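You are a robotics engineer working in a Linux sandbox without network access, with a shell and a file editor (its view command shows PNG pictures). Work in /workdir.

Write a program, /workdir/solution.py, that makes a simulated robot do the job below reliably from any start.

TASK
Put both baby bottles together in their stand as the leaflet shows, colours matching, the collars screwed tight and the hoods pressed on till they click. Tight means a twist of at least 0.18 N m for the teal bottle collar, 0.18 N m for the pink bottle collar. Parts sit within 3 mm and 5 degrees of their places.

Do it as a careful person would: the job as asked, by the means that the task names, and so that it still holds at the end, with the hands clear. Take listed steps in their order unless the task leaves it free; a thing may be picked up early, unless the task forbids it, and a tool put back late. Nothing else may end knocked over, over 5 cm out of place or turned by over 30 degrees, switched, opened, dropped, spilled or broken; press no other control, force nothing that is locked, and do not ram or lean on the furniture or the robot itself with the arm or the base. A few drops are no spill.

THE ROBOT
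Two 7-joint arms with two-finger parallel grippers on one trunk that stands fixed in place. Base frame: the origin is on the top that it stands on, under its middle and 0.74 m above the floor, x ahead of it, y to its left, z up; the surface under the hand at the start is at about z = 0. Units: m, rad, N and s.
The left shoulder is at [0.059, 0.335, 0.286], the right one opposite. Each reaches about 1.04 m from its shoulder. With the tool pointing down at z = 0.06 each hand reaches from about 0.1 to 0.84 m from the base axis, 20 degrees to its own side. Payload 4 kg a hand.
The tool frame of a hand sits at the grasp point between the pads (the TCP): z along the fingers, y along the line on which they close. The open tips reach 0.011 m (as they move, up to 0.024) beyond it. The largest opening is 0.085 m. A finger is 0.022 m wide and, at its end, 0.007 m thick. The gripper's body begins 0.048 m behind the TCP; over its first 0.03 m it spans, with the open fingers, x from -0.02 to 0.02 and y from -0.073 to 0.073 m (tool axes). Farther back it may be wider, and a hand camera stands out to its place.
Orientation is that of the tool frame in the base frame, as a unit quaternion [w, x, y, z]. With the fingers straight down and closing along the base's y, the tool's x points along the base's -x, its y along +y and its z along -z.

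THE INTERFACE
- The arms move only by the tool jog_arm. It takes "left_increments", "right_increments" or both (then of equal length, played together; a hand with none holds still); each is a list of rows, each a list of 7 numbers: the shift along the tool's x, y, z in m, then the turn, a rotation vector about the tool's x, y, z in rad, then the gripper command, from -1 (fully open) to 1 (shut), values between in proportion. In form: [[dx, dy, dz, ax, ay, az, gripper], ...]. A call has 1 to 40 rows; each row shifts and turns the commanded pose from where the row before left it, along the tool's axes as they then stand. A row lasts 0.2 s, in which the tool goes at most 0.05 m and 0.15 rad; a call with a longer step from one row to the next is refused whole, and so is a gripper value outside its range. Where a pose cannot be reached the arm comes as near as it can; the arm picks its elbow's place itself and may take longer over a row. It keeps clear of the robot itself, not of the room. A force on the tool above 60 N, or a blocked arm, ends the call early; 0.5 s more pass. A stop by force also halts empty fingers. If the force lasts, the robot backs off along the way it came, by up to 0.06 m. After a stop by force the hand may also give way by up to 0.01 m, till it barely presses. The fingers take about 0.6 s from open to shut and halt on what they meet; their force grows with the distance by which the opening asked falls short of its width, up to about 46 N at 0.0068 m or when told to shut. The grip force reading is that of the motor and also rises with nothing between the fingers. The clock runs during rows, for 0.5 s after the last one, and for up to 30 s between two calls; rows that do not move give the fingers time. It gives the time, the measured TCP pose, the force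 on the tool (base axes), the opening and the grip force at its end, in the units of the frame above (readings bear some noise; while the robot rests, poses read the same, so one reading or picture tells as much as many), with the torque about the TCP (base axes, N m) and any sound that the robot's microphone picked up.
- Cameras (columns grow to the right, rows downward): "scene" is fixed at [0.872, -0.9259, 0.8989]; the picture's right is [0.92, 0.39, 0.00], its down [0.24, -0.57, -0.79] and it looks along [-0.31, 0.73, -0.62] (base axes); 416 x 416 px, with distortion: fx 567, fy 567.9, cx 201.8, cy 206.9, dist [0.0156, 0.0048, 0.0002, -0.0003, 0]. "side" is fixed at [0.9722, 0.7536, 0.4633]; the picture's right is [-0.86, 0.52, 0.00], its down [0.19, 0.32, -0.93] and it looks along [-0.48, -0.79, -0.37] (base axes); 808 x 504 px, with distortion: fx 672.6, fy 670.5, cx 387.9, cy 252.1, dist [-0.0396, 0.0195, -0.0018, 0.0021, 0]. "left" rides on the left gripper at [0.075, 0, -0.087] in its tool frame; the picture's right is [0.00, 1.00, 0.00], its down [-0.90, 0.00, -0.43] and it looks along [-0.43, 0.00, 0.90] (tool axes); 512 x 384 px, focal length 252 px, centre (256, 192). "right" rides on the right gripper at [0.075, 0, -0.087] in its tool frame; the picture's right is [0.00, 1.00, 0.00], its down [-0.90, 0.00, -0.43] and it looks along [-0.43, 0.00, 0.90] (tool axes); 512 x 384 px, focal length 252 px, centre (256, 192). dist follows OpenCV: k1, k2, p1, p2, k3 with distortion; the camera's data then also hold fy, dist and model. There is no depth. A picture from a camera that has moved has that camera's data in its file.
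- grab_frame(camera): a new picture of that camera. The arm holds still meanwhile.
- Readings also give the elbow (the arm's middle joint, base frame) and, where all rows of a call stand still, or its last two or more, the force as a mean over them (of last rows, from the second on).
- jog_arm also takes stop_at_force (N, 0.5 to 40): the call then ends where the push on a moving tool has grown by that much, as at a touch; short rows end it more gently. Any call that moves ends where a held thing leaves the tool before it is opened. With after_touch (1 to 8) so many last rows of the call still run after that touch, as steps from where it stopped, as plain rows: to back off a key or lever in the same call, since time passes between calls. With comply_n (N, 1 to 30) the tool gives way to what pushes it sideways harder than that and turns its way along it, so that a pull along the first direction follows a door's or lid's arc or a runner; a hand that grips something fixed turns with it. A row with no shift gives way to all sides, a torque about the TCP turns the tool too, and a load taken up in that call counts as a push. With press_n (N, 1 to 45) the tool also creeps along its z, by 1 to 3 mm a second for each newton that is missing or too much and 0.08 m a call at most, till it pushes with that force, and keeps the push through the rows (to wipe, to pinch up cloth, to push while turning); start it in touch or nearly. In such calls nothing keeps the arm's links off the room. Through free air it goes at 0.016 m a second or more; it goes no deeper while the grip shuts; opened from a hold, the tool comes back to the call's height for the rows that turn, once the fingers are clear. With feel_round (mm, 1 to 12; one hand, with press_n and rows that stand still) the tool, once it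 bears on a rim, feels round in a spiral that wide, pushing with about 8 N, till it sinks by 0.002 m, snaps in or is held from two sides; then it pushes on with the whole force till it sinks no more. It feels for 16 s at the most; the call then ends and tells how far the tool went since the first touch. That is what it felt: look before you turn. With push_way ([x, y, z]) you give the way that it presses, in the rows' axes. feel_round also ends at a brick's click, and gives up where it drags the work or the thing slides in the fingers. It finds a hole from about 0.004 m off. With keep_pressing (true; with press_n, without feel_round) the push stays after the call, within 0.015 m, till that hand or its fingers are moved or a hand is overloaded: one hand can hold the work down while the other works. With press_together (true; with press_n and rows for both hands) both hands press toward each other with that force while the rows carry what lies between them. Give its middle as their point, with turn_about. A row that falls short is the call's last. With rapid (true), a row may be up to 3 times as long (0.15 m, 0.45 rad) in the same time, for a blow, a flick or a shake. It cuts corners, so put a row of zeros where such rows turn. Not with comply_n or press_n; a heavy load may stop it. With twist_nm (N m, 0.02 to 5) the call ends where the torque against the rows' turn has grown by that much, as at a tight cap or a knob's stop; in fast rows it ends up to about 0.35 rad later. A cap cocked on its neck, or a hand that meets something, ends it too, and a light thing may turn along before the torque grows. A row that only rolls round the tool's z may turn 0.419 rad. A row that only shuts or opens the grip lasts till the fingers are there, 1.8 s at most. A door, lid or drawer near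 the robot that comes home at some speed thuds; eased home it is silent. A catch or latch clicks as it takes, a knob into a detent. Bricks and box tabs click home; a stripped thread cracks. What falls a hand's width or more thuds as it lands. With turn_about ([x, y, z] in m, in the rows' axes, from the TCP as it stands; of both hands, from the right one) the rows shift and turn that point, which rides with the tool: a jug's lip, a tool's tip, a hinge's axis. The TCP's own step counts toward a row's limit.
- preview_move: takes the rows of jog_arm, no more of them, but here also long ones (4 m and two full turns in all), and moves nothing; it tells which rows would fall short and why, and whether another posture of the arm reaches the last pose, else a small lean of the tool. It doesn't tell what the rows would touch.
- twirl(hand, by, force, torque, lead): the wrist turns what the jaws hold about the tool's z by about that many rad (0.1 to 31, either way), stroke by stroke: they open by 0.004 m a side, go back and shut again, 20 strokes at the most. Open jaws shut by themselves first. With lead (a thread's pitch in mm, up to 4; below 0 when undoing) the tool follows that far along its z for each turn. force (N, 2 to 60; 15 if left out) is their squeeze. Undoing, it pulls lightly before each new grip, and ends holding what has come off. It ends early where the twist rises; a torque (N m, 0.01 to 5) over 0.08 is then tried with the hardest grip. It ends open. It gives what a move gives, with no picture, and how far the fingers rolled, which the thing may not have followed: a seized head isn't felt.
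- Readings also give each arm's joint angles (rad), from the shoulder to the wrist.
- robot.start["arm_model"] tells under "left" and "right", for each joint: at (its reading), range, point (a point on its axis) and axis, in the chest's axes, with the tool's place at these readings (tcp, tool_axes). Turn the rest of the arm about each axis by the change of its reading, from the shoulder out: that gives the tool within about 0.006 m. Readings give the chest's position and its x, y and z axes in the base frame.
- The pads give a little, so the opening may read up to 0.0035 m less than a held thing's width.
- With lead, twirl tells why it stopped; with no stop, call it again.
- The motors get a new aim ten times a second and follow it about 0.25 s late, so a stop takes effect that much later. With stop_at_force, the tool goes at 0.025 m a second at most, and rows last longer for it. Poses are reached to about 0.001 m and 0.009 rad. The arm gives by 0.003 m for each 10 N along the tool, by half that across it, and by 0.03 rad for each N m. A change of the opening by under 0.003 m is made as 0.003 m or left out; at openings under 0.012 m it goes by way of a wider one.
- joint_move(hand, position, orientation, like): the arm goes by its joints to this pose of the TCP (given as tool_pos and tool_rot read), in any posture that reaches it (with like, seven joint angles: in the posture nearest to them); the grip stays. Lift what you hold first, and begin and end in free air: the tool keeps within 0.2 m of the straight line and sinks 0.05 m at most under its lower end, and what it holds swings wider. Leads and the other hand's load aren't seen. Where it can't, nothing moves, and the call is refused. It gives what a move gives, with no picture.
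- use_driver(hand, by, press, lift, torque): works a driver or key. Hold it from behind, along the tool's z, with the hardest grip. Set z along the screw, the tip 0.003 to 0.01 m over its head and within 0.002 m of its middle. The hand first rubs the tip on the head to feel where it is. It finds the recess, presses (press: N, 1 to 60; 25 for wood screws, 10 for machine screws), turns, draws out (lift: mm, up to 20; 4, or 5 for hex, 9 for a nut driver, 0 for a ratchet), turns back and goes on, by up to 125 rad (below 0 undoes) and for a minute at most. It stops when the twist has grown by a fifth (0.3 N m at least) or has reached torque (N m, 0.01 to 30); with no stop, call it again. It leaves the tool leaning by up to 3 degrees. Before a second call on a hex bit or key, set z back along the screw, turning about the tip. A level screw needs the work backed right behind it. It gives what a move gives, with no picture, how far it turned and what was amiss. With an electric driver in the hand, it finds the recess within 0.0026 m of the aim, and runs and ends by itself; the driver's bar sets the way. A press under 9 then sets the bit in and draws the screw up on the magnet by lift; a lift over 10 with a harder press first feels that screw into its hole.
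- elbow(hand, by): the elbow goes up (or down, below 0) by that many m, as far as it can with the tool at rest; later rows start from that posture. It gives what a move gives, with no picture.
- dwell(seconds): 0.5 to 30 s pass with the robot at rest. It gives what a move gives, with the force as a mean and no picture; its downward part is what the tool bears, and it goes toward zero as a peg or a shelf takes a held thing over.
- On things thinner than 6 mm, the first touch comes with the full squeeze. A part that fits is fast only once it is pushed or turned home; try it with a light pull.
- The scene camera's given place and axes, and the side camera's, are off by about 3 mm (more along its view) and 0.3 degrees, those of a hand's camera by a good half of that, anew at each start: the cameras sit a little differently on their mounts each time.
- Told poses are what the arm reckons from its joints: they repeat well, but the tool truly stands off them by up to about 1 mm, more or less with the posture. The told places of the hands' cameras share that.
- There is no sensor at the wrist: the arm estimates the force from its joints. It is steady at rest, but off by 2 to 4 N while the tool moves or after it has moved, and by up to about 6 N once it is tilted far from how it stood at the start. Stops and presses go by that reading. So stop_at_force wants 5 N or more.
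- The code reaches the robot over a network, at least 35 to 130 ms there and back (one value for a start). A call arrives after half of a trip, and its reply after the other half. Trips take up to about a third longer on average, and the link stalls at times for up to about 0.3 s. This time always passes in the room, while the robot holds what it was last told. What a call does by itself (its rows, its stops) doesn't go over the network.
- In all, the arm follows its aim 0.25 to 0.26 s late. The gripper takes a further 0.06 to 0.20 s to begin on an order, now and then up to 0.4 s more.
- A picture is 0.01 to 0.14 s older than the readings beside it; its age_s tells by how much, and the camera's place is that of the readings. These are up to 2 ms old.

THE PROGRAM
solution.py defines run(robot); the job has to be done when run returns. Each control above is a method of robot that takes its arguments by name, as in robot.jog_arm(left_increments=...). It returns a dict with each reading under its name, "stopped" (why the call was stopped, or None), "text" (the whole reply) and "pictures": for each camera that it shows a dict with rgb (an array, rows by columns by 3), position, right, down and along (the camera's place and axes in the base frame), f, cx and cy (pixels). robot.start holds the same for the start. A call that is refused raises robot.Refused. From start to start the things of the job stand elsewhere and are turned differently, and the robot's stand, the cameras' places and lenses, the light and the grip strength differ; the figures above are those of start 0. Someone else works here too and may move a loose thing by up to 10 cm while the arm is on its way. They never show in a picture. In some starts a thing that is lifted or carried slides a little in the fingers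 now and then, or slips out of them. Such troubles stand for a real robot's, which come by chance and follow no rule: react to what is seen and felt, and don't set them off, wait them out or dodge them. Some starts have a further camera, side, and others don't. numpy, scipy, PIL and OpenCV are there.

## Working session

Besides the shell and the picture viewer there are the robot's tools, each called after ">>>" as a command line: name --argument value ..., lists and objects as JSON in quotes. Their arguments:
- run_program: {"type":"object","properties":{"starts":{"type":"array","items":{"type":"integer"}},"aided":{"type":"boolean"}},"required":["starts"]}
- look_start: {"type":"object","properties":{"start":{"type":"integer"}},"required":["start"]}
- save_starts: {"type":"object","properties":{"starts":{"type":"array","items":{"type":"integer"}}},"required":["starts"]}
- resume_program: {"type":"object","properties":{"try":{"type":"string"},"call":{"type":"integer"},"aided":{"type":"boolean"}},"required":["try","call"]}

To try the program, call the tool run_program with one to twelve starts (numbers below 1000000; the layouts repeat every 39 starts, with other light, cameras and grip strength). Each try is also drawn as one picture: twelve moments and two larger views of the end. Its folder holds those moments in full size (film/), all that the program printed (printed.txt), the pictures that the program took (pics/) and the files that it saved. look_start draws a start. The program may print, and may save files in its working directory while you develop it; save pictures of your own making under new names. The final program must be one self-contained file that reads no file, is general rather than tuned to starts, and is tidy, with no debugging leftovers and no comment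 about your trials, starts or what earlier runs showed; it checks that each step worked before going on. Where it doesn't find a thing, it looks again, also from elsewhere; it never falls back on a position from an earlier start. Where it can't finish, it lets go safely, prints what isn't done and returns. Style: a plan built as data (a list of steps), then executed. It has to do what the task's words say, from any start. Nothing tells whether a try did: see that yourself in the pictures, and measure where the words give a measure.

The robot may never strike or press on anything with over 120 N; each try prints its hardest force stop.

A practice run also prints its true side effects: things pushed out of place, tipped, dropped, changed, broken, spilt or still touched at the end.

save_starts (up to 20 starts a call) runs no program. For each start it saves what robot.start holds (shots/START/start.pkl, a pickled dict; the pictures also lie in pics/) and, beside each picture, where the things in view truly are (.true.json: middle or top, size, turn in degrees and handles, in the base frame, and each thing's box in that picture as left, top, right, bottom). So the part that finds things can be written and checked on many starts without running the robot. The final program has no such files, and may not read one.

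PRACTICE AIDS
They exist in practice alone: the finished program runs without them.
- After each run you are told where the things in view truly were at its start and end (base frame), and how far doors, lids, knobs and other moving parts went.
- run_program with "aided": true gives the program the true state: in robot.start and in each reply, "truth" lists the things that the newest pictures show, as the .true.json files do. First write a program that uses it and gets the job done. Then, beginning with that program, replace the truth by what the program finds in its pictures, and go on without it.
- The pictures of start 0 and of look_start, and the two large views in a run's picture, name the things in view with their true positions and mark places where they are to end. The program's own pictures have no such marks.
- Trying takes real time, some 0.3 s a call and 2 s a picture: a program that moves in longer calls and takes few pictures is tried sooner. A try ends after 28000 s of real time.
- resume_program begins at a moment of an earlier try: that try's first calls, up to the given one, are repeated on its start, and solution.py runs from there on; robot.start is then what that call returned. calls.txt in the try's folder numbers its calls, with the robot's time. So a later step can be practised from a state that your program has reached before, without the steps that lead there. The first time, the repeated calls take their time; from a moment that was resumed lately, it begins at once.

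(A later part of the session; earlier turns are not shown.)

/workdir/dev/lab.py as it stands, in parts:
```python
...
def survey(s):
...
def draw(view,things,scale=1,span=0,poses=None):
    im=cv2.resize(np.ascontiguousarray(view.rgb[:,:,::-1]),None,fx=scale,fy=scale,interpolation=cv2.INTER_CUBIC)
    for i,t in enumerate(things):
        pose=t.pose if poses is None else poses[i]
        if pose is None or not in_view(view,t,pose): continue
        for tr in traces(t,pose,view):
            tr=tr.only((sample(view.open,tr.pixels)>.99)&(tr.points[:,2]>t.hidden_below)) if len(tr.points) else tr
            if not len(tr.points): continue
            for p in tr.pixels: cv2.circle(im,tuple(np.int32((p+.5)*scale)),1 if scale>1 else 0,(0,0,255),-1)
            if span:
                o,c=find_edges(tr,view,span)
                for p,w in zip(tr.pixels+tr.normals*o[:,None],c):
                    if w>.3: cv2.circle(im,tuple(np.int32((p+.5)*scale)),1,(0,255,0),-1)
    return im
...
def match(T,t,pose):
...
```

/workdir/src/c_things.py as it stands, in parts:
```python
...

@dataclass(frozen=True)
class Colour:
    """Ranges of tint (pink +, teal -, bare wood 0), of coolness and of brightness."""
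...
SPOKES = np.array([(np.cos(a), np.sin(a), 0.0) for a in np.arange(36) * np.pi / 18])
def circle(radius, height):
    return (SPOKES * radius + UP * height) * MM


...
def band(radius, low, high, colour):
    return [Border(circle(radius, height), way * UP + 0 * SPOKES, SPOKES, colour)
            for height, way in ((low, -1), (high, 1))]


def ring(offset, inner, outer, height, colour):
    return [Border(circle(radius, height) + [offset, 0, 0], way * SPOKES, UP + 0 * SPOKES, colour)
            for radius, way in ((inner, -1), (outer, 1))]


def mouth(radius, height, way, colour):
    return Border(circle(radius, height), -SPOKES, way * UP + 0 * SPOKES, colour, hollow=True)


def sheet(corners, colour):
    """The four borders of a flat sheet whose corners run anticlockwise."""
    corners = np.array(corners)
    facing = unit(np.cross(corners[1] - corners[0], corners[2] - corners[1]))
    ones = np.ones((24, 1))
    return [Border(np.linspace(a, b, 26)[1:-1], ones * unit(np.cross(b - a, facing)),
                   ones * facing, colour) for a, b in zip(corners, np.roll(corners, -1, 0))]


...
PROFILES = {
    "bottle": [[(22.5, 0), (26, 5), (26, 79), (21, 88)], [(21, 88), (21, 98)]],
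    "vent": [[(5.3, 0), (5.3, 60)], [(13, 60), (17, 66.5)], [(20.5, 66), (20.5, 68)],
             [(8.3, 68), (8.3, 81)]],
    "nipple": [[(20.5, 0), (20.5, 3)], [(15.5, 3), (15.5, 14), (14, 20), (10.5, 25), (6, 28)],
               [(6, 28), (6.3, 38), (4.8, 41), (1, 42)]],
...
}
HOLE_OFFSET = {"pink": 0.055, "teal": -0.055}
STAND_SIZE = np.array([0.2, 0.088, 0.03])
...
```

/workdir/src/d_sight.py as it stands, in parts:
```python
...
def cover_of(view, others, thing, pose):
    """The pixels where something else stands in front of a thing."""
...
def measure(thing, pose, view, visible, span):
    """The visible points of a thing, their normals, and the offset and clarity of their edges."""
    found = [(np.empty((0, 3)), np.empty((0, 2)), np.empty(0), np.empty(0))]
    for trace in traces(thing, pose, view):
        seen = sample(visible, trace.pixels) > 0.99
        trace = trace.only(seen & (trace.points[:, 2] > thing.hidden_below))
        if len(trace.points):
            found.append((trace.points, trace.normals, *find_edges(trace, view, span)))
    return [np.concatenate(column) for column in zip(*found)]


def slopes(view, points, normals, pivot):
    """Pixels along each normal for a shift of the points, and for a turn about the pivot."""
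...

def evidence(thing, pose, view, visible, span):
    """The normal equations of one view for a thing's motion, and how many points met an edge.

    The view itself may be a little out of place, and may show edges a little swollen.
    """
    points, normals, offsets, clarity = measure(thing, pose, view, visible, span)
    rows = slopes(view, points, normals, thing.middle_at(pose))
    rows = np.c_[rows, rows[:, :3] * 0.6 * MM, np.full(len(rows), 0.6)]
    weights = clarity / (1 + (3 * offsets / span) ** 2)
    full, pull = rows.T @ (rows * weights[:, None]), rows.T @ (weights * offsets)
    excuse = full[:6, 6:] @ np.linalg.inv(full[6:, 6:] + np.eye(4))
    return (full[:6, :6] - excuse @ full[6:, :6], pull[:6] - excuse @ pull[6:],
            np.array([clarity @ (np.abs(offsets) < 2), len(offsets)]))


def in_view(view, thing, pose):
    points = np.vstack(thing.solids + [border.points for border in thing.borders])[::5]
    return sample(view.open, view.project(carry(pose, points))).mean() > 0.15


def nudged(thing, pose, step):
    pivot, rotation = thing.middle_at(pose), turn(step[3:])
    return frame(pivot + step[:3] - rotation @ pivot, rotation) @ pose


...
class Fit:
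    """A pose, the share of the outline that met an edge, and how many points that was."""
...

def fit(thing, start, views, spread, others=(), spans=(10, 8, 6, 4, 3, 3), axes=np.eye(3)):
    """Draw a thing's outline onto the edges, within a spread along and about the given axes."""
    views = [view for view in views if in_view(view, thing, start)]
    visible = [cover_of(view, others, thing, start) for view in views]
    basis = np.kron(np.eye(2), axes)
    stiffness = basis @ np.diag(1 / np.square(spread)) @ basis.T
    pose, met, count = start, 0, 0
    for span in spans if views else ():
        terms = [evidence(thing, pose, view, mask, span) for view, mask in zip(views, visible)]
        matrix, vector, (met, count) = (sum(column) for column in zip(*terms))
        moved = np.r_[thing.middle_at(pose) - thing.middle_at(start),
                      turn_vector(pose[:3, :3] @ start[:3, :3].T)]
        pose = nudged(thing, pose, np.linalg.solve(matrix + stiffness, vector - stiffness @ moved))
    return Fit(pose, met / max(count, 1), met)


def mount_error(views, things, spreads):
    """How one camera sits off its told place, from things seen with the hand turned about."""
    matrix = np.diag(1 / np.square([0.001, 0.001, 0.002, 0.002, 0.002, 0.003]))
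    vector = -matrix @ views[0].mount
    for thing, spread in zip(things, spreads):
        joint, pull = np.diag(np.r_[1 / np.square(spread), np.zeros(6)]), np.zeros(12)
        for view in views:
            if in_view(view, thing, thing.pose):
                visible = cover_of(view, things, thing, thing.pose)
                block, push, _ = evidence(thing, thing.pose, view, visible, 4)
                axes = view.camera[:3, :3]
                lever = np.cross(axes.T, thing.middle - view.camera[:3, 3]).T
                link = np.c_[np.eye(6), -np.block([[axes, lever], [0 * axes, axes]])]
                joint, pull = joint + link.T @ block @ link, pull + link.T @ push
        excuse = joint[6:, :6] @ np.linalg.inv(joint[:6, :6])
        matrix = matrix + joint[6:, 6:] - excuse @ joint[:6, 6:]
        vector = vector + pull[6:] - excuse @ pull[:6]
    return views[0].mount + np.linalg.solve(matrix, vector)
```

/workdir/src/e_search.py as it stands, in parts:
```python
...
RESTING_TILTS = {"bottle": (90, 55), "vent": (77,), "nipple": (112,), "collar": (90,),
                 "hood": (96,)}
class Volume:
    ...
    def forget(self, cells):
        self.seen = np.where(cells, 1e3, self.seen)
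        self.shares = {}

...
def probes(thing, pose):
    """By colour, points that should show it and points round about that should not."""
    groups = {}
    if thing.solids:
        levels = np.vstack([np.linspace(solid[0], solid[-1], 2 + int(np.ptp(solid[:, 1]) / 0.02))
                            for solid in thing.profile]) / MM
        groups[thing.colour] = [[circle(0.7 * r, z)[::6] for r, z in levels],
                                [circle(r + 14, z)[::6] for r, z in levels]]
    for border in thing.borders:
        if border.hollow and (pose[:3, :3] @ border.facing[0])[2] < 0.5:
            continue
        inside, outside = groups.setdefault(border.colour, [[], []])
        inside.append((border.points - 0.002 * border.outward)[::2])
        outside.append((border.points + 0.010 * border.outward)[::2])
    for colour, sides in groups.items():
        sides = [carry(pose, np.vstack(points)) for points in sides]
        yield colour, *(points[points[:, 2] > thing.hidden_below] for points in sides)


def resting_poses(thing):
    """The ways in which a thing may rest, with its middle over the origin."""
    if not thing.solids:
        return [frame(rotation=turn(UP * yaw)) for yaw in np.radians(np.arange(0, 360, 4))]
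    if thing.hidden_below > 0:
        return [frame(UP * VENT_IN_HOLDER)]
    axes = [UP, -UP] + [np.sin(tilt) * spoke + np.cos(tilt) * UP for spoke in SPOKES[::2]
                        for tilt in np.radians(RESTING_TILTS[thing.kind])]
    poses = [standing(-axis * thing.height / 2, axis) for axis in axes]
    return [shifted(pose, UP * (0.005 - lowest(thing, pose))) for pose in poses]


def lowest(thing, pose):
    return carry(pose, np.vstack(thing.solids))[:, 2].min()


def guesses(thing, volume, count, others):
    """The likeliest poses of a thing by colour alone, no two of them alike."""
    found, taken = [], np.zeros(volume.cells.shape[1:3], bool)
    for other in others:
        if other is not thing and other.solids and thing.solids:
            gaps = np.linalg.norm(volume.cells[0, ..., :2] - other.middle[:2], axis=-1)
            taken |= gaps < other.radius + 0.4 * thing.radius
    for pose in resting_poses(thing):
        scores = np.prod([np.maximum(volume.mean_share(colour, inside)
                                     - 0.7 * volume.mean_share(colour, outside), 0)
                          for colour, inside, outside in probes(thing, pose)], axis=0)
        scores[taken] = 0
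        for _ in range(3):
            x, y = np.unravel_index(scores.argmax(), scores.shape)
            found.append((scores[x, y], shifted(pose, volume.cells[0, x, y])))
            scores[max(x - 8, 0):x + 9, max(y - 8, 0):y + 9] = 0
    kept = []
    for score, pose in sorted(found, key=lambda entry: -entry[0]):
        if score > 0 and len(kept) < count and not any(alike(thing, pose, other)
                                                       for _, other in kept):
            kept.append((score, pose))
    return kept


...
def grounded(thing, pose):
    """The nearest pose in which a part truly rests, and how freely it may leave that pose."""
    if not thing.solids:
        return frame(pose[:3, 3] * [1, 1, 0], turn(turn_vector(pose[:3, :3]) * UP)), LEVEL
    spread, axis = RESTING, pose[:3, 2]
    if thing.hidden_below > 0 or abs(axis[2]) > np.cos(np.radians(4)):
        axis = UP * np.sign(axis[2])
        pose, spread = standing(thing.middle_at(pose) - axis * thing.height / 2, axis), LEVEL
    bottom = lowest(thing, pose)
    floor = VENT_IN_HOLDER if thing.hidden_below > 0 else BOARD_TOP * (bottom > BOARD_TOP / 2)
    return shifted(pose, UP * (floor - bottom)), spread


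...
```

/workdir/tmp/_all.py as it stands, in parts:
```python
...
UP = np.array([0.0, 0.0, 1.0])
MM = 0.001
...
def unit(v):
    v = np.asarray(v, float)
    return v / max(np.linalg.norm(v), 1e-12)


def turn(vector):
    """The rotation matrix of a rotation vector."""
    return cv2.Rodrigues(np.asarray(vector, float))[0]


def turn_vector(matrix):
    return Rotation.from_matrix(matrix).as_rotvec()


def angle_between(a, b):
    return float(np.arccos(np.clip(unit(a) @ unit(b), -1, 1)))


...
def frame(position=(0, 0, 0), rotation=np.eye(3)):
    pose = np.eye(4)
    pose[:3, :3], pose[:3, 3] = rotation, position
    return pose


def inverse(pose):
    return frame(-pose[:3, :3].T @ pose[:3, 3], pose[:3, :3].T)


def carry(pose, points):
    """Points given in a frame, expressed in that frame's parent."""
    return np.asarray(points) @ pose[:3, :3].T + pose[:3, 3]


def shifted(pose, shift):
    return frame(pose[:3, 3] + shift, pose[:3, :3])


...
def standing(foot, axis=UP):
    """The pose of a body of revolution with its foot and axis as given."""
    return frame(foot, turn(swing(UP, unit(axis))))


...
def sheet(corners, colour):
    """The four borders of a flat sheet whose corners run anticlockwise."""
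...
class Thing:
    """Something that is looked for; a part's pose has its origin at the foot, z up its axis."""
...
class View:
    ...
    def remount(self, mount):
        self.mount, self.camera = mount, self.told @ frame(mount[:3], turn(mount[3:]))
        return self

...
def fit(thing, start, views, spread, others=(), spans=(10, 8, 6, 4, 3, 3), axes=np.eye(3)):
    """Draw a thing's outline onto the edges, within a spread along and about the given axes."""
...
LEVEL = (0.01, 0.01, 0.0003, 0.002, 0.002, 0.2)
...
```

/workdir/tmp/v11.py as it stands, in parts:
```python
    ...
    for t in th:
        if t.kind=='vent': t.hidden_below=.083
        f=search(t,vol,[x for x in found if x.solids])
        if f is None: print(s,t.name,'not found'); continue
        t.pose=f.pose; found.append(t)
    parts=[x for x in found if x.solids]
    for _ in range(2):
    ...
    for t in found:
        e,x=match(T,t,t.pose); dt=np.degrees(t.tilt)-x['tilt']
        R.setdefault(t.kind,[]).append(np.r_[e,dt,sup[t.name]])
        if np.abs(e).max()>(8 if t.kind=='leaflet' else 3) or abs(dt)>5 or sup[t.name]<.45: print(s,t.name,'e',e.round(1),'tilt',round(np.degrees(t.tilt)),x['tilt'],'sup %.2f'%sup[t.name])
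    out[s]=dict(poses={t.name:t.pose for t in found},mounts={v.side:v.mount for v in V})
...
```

View /workdir/tmp/a.png

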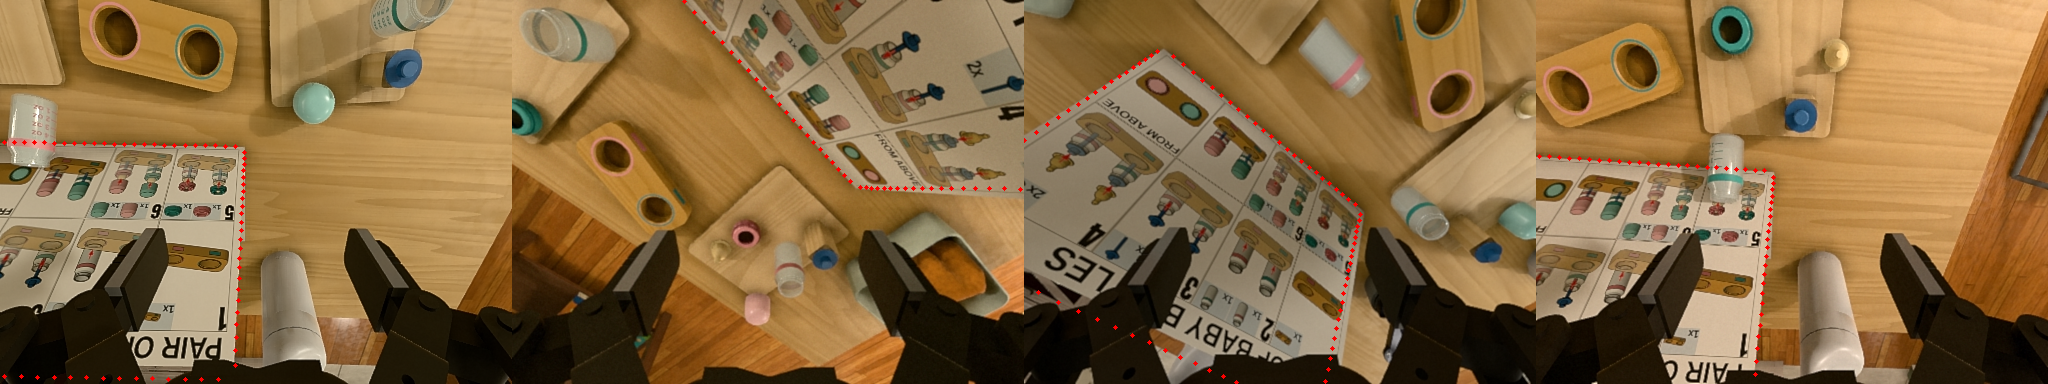

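```bash
cd /workdir && cat > tmp/v12.py <<'E'
from dev.lab import *
F=pk('data/found.pkl'); D=[]
for s in (4,11,32,28,31,10,20,0,16):
    V,T=survey(s); D.append(([v.remount(F[s]['mounts'][v.side]) for v in V],F[s]['poses']['leaflet'],T))
for z0 in (0,0.005):
  for xt in (-.085,-.0755,-.065,-.055,-.045):
    t=Thing('leaflet','leaflet',borders=sheet([(0.0965,-.21,z0),(0.0965,.21,z0),(xt,.21,.265),(xt,-.21,.265)],'paper'))
    f=[fit(t,p,V,LEVEL) for V,p,T in D]
    print(z0,xt,np.mean([x.support for x in f]).round(3),np.mean([match(d[2],t,x.pose)[0] for x,d in zip(f,D)],0))
E
python3 -m tmp.v12
```

```text
0 -0.085 0.739 [-0.064 -0.013 -0.108]
0 -0.0755 0.746 [-0.23  -0.068 -0.109]
0 -0.065 0.754 [-0.508 -0.106 -0.109]
0 -0.055 0.776 [-0.977 -0.29  -0.082]
0 -0.045 0.785 [-1.584 -0.296 -0.079]
0.005 -0.085 0.758 [ 1.002 -0.185 -0.102]
0.005 -0.0755 0.77 [ 0.739 -0.269 -0.102]
0.005 -0.065 0.803 [ 0.484 -0.26  -0.102]
0.005 -0.055 0.85 [ 0.08  -0.435 -0.089]
0.005 -0.045 0.826 [-0.132 -0.633 -0.088]
```

```bash
cd /workdir && python3 - <<'E'
s=open('src/c_things.py').read()
a=s.index('HOLE_OFFSET =')
s=s[:a]+'''HUES = ("pink", "teal")
HOLE_OFFSET = {"pink": 0.055, "teal": -0.055}
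STAND_SIZE = np.array([0.2, 0.088, 0.03])
BOARD_TOP, HOLDER_TOP, VENT_IN_HOLDER = 0.009, 0.082, 0.022
LEAFLET_FACE = np.array([(0.0965, -0.21, 0.005), (0.0965, 0.21, 0.005),
                         (-0.0535, 0.21, 0.265), (-0.0535, -0.21, 0.265)])


@dataclass(eq=False)
class Thing:
    """Something that is looked for; a part's pose has its origin at the foot, z up its axis."""
    kind: str
    hue: str = ""
    colour: str = ""
    borders: list = field(default_factory=list)
    pose: np.ndarray = None
    seated: bool = False

    def __post_init__(self):
        self.name = f"{self.hue} {self.kind}".strip()
        self.profile = [np.array(solid) * MM for solid in PROFILES.get(self.kind, [])]
        self.solids = [np.vstack([circle(r, z) for r, z in solid])
                       for solid in PROFILES.get(self.kind, [])]
        self.height = max((solid[-1, 1] for solid in self.profile), default=0.0)
        self.radius = max((solid[:, 0].max() for solid in self.profile), default=0.0)

    def middle_at(self, pose):
        return carry(pose, UP * self.height / 2)

    @property
    def middle(self):
        return self.middle_at(self.pose)

    def lowest_at(self, pose):
        return carry(pose, np.vstack(self.solids))[:, 2].min()

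    def is_holstered(self, pose):
        """Whether this is a vent that stands, which it only does with its tube in something."""
        return self.kind == "vent" and pose[2, 2] > 0.9

    def shown(self, pose, points):
        """Which of its points aren't sunk in a holder, a bottle or the stand."""
        if self.is_holstered(pose):
            return (points - pose[:3, 3]) @ pose[:3, 2] > 0.0655
        return points[:, 2] > (STAND_SIZE[2] if self.seated else -1)

    def gap(self, points):
        """Roughly how far points are from it; below zero inside."""
        x, y, z = np.moveaxis(carry(inverse(self.pose), points), -1, 0)
        if self.kind == "stand":
            return box_gap(np.abs(x) - STAND_SIZE[0] / 2, np.abs(y) - STAND_SIZE[1] / 2,
                           z - STAND_SIZE[2])
        if self.kind == "leaflet":
            (front, side, low), (back, _, top) = LEAFLET_FACE[1:3]
            normal = unit([top - low, front - back])
            face = (x - front) * normal[0] + (z - low) * normal[1]
            return box_gap(np.maximum.reduce([face, z - top, -front - x]), np.abs(y) - side)
        radius = np.hypot(x, y)
        return np.min([box_gap(radius - np.interp(z, solid[:, 1], solid[:, 0]),
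                               np.maximum(solid[0, 1] - z, z - solid[-1, 1]))
                       for solid in self.profile], axis=0)


def box_gap(*excesses):
    outside = np.sqrt(sum(np.maximum(excess, 0) ** 2 for excess in excesses))
    return outside + np.minimum(np.maximum.reduce(excesses), 0)


def make_stand():
    rings = [ring(HOLE_OFFSET[hue], 27.5, 33, 30, f"{hue} trim") for hue in HUES]
    return Thing("stand", borders=rings[0] + rings[1])


def make_leaflet():
    return Thing("leaflet", borders=sheet(LEAFLET_FACE, "paper"))


def make_part(kind, hue):
    colour = {"bottle": "clear", "vent": "blue", "nipple": "honey", "collar": hue,
              "hood": f"pale {hue}"}[kind]
    borders = {"bottle": band(26, 64.5, 76.5, f"{hue} trim"),
               "collar": [mouth(15, 21, 1, colour), mouth(23, 0, -1, colour)]}.get(kind, [])
    return Thing(kind, hue, colour, borders)
'''
s=s.replace("    corners = np.array(corners)\n","")
open('src/c_things.py','w').write(s)

s=open('src/d_sight.py').read()
s=s.replace("seen & (trace.points[:, 2] > thing.hidden_below)","seen & thing.shown(pose, trace.points)")
s=s.replace("def evidence(thing, pose, view, visible, span):","def evidence(thing, pose, view, visible, span, pivot):").replace("rows = slopes(view, points, normals, thing.middle_at(pose))","rows = slopes(view, points, normals, pivot)")
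s=s.replace("evidence(thing, thing.pose, view, visible, 4)","evidence(thing, thing.pose, view, visible, 4, thing.middle)")
a=s.index('def nudged'); b=s.index('@dataclass\nclass Fit')
s=s[:a]+s[b:]
a=s.index('def fit('); b=s.index('def mount_error')
s=s[:a]+'''def fit(thing, start, views, spread, others=(), spans=(10, 8, 6, 4, 3, 3), axes=np.eye(3),
        riders=()):
    """Draw a thing's outline onto the edges, within a spread along and about the given axes.

    Riders are parts that sit on it; they move along, and their outlines count too.
    """
    members = [(thing, start)] + [(rider, rider.pose) for rider in riders]
    sightings = [(member, pose, view, cover_of(view, others, member, pose))
                 for member, pose in members for view in views if in_view(view, member, pose)]
    basis = np.kron(np.eye(2), axes)
    stiffness = basis @ np.diag(1 / np.square(spread)) @ basis.T
    centre, motion, met, count = thing.middle_at(start), np.eye(4), 0, 0
    for span in spans if sightings else ():
        pivot = carry(motion, centre)
        terms = [evidence(member, motion @ pose, view, visible, span, pivot)
                 for member, pose, view, visible in sightings]
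        matrix, vector, (met, count) = (sum(column) for column in zip(*terms))
        moved = np.r_[pivot - centre, turn_vector(motion[:3, :3])]
        step = np.linalg.solve(matrix + stiffness, vector - stiffness @ moved)
        motion = frame(pivot + step[:3], turn(step[3:])) @ frame(-pivot) @ motion
    return Fit(motion @ start, met / max(count, 1), met)


'''+s[b:]
open('src/d_sight.py','w').write(s)

s=open('src/e_search.py').read()
s=s.replace("points[points[:, 2] > thing.hidden_below] for points in sides","points[thing.shown(pose, points)] for points in sides")
a=s.index('    if thing.hidden_below > 0:\n        return [frame'); b=s.index('def guesses')
s=s[:a]+'''    axes = [UP, -UP] + [np.sin(tilt) * spoke + np.cos(tilt) * UP for spoke in SPOKES[::2]
                        for tilt in np.radians(RESTING_TILTS[thing.kind])]
    poses = [standing(-axis * thing.height / 2, axis) for axis in axes]
    return [shifted(pose, UP * ((VENT_IN_HOLDER if thing.is_holstered(pose) else 0.005)
                                - thing.lowest_at(pose))) for pose in poses]


'''+s[b:]
s=s.replace("if thing.hidden_below > 0 or abs","if thing.is_holstered(pose) or abs").replace("bottom = lowest(thing, pose)","bottom = thing.lowest_at(pose)").replace("VENT_IN_HOLDER if thing.hidden_below > 0 else BOARD_TOP","VENT_IN_HOLDER if thing.is_holstered(pose) else BOARD_TOP")
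s=s.replace("(border.points + 0.010 * border.outward)[::2]","(border.points + 0.014 * border.outward)[::2]").replace("(border.points - 0.002 * border.outward)","(border.points - 0.003 * border.outward)")
open('src/e_search.py','w').write(s)
s=open('dev/lab.py').read()
s=s.replace("(tr.points[:,2]>t.hidden_below)","t.shown(pose,tr.points)")
open('dev/lab.py','w').write(s)
s=open('tmp/v11.py').read()
s=s.replace("        if t.kind=='vent': t.hidden_below=.083\n","").replace("t.pose=f.pose; found.append(t)","t.pose=f.pose; found.append(t)\n        if t.kind=='leaflet': vol.forget(t.gap(vol.cells)<0.008)").replace("np.degrees(t.tilt)","np.degrees(angle_between(t.pose[:3,2],UP))")
s=s.replace("np.abs(e).max()>(8 if t.kind=='leaflet' else 3) or abs(dt)>5","np.abs(e).max()>(8 if t.kind=='leaflet' else 5) or abs(dt)>9")
open('tmp/v11.py','w').write(s)
E
timeout 560 python3 -m tmp.v11
```

```text
0 pink hood e [-4.4 -1.4 -5.2] tilt 166 15 sup 0.82
1 pink hood e [-1.  -0.7 -9.1] tilt 180 0 sup 0.87
1 teal hood e [ 0.1  5.  -8.6] tilt 172 0 sup 0.79
2 teal hood e [-1.3  3.7 -8.8] tilt 173 0 sup 0.83
3 stand e [ 1.2 -0.3  0.5] tilt 0 0 sup 0.40
3 teal hood e [-2.8  3.6  6.6] tilt 12 17 sup 0.88
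5 pink hood e [-0.7 -3.1 -8.8] tilt 175 0 sup 0.86
5 teal hood e [-0.5  1.1 -9.1] tilt 180 0 sup 0.86
6 teal hood e [-0.1  0.2 -9.2] tilt 180 0 sup 0.84
7 teal hood e [-4.   3.5 -4.4] tilt 165 15 sup 0.73
7 teal nipple e [ 1.2  3.  -5.7] tilt 10 0 sup 0.86
8 teal hood e [-5.6  3.7 -5.5] tilt 167 17 sup 0.70
12 teal hood e [-0.6  2.3 -8.5] tilt 173 0 sup 0.78
13 pink bottle not found
13 teal hood e [ 0.7 -2.9 -7.4] tilt 161 0 sup 0.59
14 pink hood e [-0.7  1.9 -9.3] tilt 172 0 sup 0.76
15 pink hood e [-0.5 -2.4 -9.1] tilt 174 0 sup 0.91
18 teal nipple e [ 0.2 -8.   3. ] tilt 0 22 sup 0.76
20 pink bottle not found
21 pink hood e [-1.3 -1.7 -8.8] tilt 175 0 sup 0.79
22 teal hood e [-1.3 -0.4 -9.3] tilt 180 0 sup 0.77
24 pink hood e [ 0.2 -1.8 -9. ] tilt 172 0 sup 0.83
24 teal hood e [-3.6  5.  -5.4] tilt 163 18 sup 0.86
25 pink hood e [-1.7 -3.2 -9.2] tilt 175 0 sup 0.86
27 pink hood e [-0.2 -2.3 -9.1] tilt 173 0 sup 0.83
28 pink hood e [ 0.5 -3.6 -8.5] tilt 173 0 sup 0.89
29 teal bottle not found
29 pink hood e [ 1.5  0.  -9.3] tilt 180 0 sup 0.78
29 teal nipple e [ 5.4 -0.8 -9. ] tilt 0 0 sup 0.57
32 teal nipple not found
33 pink hood e [-0.5 -2.4 -9.2] tilt 174 0 sup 0.82
34 teal collar e [-0.1 -0.1 -9.2] tilt 0 0 sup 0.90
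35 teal nipple e [-0.7 -4.5  2.6] tilt 9 0 sup 0.73
36 pink hood e [-0.7  0.  -9. ] tilt 180 0 sup 0.92
36 teal nipple e [-0.1 -0.8 -0. ] tilt 0 0 sup 0.42
37 teal collar e [-1.2 -0.9 -9.3] tilt 0 0 sup 0.94
37 teal nipple e [-1.3  0.2 -5.2] tilt 89 19 sup 0.76
38 pink hood e [ 0.5 -2.2 -9. ] tilt 175 0 sup 0.87
38 teal hood e [-2.3  6.7 -4.5] tilt 173 10 sup 0.85
leaflet  med [ 0.31 -0.1   0.02  0.03  0.84] p90 [1.1 1.5 0.5 0. ] minsup 0.71
stand    med [0.26 0.01 0.15 0.04 0.73] p90 [1.3 1.3 0.4 0.1] minsup 0.40
collar   med [ 0.19  0.01 -0.51  0.01  0.94] p90 [1.4 1.5 0.8 1. ] minsup 0.53
hood     med [-0.01  0.12 -0.01  0.02  0.87] p90 [  2.2   3.3   9.1 174.8] minsup 0.59
bottle   med [ 0.07  0.15 -0.01  0.04  0.78] p90 [1.2 1.4 0.5 0.7] minsup 0.68
vent     med [-0.04  0.15 -0.51  0.    0.98] p90 [1.5 1.4 0.6 0. ] minsup 0.86
nipple   med [ 0.19 -0.33  0.02  0.01  0.76] p90 [1.3 2.  1.9 5.2] minsup 0.42
6.20426082611084
```

```bash
cd /workdir && wc -l src/*.py && cat src/a_geometry.py src/b_gripper.py
```

```text
   86 src/a_geometry.py
   25 src/b_gripper.py
  157 src/c_things.py
  270 src/d_sight.py
  133 src/e_search.py
  119 src/f_arm.py
  790 total
"""Assemble two baby bottles in their stand: bottles, vents, nipples, collars, hoods.

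Every part is a body of revolution. The hand cameras find it by its colour and fit its
outline, a small planner picks a grasp that is clear of everything else, and each step
of the plan is checked by sight, feel or sound before the next one begins.
"""
from dataclasses import dataclass, field

import cv2
import numpy as np
from scipy.spatial.transform import Rotation

UP = np.array([0.0, 0.0, 1.0])
MM = 0.001


# ---------------------------------------------------------------- geometry

def unit(v):
    v = np.asarray(v, float)
    return v / max(np.linalg.norm(v), 1e-12)


def turn(vector):
    """The rotation matrix of a rotation vector."""
    return cv2.Rodrigues(np.asarray(vector, float))[0]


def turn_vector(matrix):
    return Rotation.from_matrix(matrix).as_rotvec()


def angle_between(a, b):
    return float(np.arccos(np.clip(unit(a) @ unit(b), -1, 1)))


def swing(a, b):
    """The rotation vector of the shortest turn from direction a to direction b."""
    axis = np.cross(a, b)
    if np.linalg.norm(axis) < 1e-9:
        axis = np.cross(a, np.roll(np.abs(a), 1) + [0.1, 0.0, 0.0])
    return unit(axis) * angle_between(a, b)


def frame(position=(0, 0, 0), rotation=np.eye(3)):
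    pose = np.eye(4)
    pose[:3, :3], pose[:3, 3] = rotation, position
    return pose


def inverse(pose):
    return frame(-pose[:3, :3].T @ pose[:3, 3], pose[:3, :3].T)


def carry(pose, points):
    """Points given in a frame, expressed in that frame's parent."""
    return np.asarray(points) @ pose[:3, :3].T + pose[:3, 3]


def shifted(pose, shift):
    return frame(pose[:3, 3] + shift, pose[:3, :3])


def backed(pose, distance):
    """A tool pose drawn back along its own fingers."""
    return shifted(pose, -distance * pose[:3, 2])


def standing(foot, axis=UP):
    """The pose of a body of revolution with its foot and axis as given."""
    return frame(foot, turn(swing(UP, unit(axis))))


def tool_pose(position, yaw, lean=(0, 0, 0)):
    """Fingers down, turned by yaw about the vertical, then leant by a rotation vector."""
    return frame(position, turn(lean) @ turn(UP * yaw) @ np.diag([-1.0, 1.0, -1.0]))


def yaw_and_lean(pose):
    lean = swing(-UP, pose[:3, 2])
    side = turn(-lean) @ pose[:3, 1]
    return float(np.arctan2(-side[0], side[1])), lean


def wrapped(angle):
    return (angle + np.pi) % (2 * np.pi) - np.pi
# ---------------------------------------------------------------- the gripper

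FULL_OPENING = 0.085


def reach(width):
    """How far the fingertips stand beyond the TCP at this opening."""
    return np.sqrt(0.0575 ** 2 - (width / 2 - 0.0057) ** 2) - 0.033


def slab(near, far):
    """The corners of a solid between two rectangles, each (x0, x1, y0, y1, z) in mm."""
    return np.array([[(x, y, end[4]) for y in end[2:4] for x in end[:2]]
                     for end in (near, far)]).reshape(8, 3) * MM


def finger_slabs(width):
    """Pads, finger links and palm in the tool's frame."""
    pad, tip = width / 2 / MM, reach(width) / MM
    heel = (-14, 14, pad + 1, pad + 33, tip - 45)
    one = [slab((-11, 11, pad, pad + 9, tip), (-11, 11, pad, pad + 17, tip - 36)),
           slab((-13, 13, pad + 1, pad + 15, tip - 34), heel),
           slab((-19, 19, pad + 1, pad + 33, tip - 42), (-19, 19, 8, 74, -85))]
    palm = slab((-20, 20, -30, 30, -48), (-37, 37, -42, 42, -78))
    return one + [corners * [1, -1, 1] for corners in one] + [palm]
```

```bash
cd /workdir && cat src/c_things.py
```

```text
# ---------------------------------------------------------------- the things

@dataclass(frozen=True)
class Colour:
    """Ranges of tint (pink +, teal -, bare wood 0), of coolness and of brightness."""
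    tint: tuple
    cool: tuple
    least_light: float
    leeway: tuple


COLOURS = {
    "pink": Colour((0.115, 0.30), (0.01, 0.07), 0.3, (0.035, 0.06)),
    "teal": Colour((-0.50, -0.21), (-0.02, 0.05), 0.2, (0.07, 0.06)),
    "pink trim": Colour((0.09, 0.30), (-0.04, 0.07), 0.4, (0.04, 0.06)),
    "teal trim": Colour((-0.50, -0.10), (-0.08, 0.04), 0.3, (0.05, 0.06)),
    "pale pink": Colour((0.055, 0.07), (0.02, 0.05), 0.7, (0.025, 0.05)),
    "pale teal": Colour((-0.12, -0.10), (0.0, 0.03), 0.7, (0.04, 0.05)),
    "blue": Colour((-0.25, -0.05), (0.18, 0.50), 0.2, (0.08, 0.09)),
    "honey": Colour((-0.03, -0.022), (-0.14, -0.06), 0.7, (0.009, 0.035)),
    "clear": Colour((-0.035, -0.015), (-0.01, 0.03), 0.7, (0.02, 0.035)),
    "paper": Colour((-0.025, -0.005), (-0.02, 0.03), 0.5, (0.02, 0.035)),
    "wood": Colour((-0.012, 0.06), (-0.30, -0.07), 0.3, (0.015, 0.025)),
}

SPOKES = np.array([(np.cos(a), np.sin(a), 0.0) for a in np.arange(36) * np.pi / 18])


def circle(radius, height):
    return (SPOKES * radius + UP * height) * MM


@dataclass
class Border:
    """A line on a thing's surface where a colour ends, or where a dark hollow begins."""
    points: np.ndarray
    outward: np.ndarray
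    facing: np.ndarray
    colour: str
    hollow: bool = False


def band(radius, low, high, colour):
    return [Border(circle(radius, height), way * UP + 0 * SPOKES, SPOKES, colour)
            for height, way in ((low, -1), (high, 1))]


def ring(offset, inner, outer, height, colour):
    return [Border(circle(radius, height) + [offset, 0, 0], way * SPOKES, UP + 0 * SPOKES, colour)
            for radius, way in ((inner, -1), (outer, 1))]


def mouth(radius, height, way, colour):
    return Border(circle(radius, height), -SPOKES, way * UP + 0 * SPOKES, colour, hollow=True)


def sheet(corners, colour):
    """The four borders of a flat sheet whose corners run anticlockwise."""
    facing = unit(np.cross(corners[1] - corners[0], corners[2] - corners[1]))
    ones = np.ones((24, 1))
    return [Border(np.linspace(a, b, 26)[1:-1], ones * unit(np.cross(b - a, facing)),
                   ones * facing, colour) for a, b in zip(corners, np.roll(corners, -1, 0))]


# Each part is a stack of convex solids, given by (radius, height) pairs in mm.
PROFILES = {
    "bottle": [[(22.5, 0), (26, 5), (26, 79), (21, 88)], [(21, 88), (21, 98)]],
    "vent": [[(5.3, 0), (5.3, 60)], [(13, 60), (17, 66.5)], [(20.5, 66), (20.5, 68)],
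             [(8.3, 68), (8.3, 81)]],
    "nipple": [[(20.5, 0), (20.5, 3)], [(15.5, 3), (15.5, 14), (14, 20), (10.5, 25), (6, 28)],
               [(6, 28), (6.3, 38), (4.8, 41), (1, 42)]],
    "collar": [[(27.5, 0), (27.5, 15)], [(23.5, 15), (23.5, 21)]],
    "hood": [[(27.5, 0), (26.3, 34), (24.5, 41), (20.5, 46.5), (12, 49.5), (3, 50)]],
}
HUES = ("pink", "teal")
HOLE_OFFSET = {"pink": 0.055, "teal": -0.055}
STAND_SIZE = np.array([0.2, 0.088, 0.03])
BOARD_TOP, HOLDER_TOP, VENT_IN_HOLDER = 0.009, 0.082, 0.022
LEAFLET_FACE = np.array([(0.0965, -0.21, 0.005), (0.0965, 0.21, 0.005),
                         (-0.0535, 0.21, 0.265), (-0.0535, -0.21, 0.265)])


@dataclass(eq=False)
class Thing:
    """Something that is looked for; a part's pose has its origin at the foot, z up its axis."""
    kind: str
    hue: str = ""
    colour: str = ""
    borders: list = field(default_factory=list)
    pose: np.ndarray = None
    seated: bool = False

    def __post_init__(self):
        self.name = f"{self.hue} {self.kind}".strip()
        self.profile = [np.array(solid) * MM for solid in PROFILES.get(self.kind, [])]
        self.solids = [np.vstack([circle(r, z) for r, z in solid])
                       for solid in PROFILES.get(self.kind, [])]
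        self.height = max((solid[-1, 1] for solid in self.profile), default=0.0)
        self.radius = max((solid[:, 0].max() for solid in self.profile), default=0.0)

    def middle_at(self, pose):
        return carry(pose, UP * self.height / 2)

    @property
    def middle(self):
        return self.middle_at(self.pose)

    def lowest_at(self, pose):
        return carry(pose, np.vstack(self.solids))[:, 2].min()

    def is_holstered(self, pose):
        """Whether this is a vent that stands, which it only does with its tube in something."""
        return self.kind == "vent" and pose[2, 2] > 0.9

    def shown(self, pose, points):
        """Which of its points aren't sunk in a holder, a bottle or the stand."""
        if self.is_holstered(pose):
            return (points - pose[:3, 3]) @ pose[:3, 2] > 0.0655
        return points[:, 2] > (STAND_SIZE[2] if self.seated else -1)

    def gap(self, points):
        """Roughly how far points are from it; below zero inside."""
        x, y, z = np.moveaxis(carry(inverse(self.pose), points), -1, 0)
        if self.kind == "stand":
            return box_gap(np.abs(x) - STAND_SIZE[0] / 2, np.abs(y) - STAND_SIZE[1] / 2,
                           z - STAND_SIZE[2])
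        if self.kind == "leaflet":
            (front, side, low), (back, _, top) = LEAFLET_FACE[1:3]
            normal = unit([top - low, front - back])
            face = (x - front) * normal[0] + (z - low) * normal[1]
            return box_gap(np.maximum.reduce([face, z - top, -front - x]), np.abs(y) - side)
        radius = np.hypot(x, y)
        return np.min([box_gap(radius - np.interp(z, solid[:, 1], solid[:, 0]),
                               np.maximum(solid[0, 1] - z, z - solid[-1, 1]))
                       for solid in self.profile], axis=0)


def box_gap(*excesses):
    outside = np.sqrt(sum(np.maximum(excess, 0) ** 2 for excess in excesses))
    return outside + np.minimum(np.maximum.reduce(excesses), 0)


def make_stand():
    rings = [ring(HOLE_OFFSET[hue], 27.5, 33, 30, f"{hue} trim") for hue in HUES]
    return Thing("stand", borders=rings[0] + rings[1])


def make_leaflet():
    return Thing("leaflet", borders=sheet(LEAFLET_FACE, "paper"))


def make_part(kind, hue):
    colour = {"bottle": "clear", "vent": "blue", "nipple": "honey", "collar": hue,
              "hood": f"pale {hue}"}[kind]
    borders = {"bottle": band(26, 64.5, 76.5, f"{hue} trim"),
               "collar": [mouth(15, 21, 1, colour), mouth(23, 0, -1, colour)]}.get(kind, [])
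    return Thing(kind, hue, colour, borders)
```

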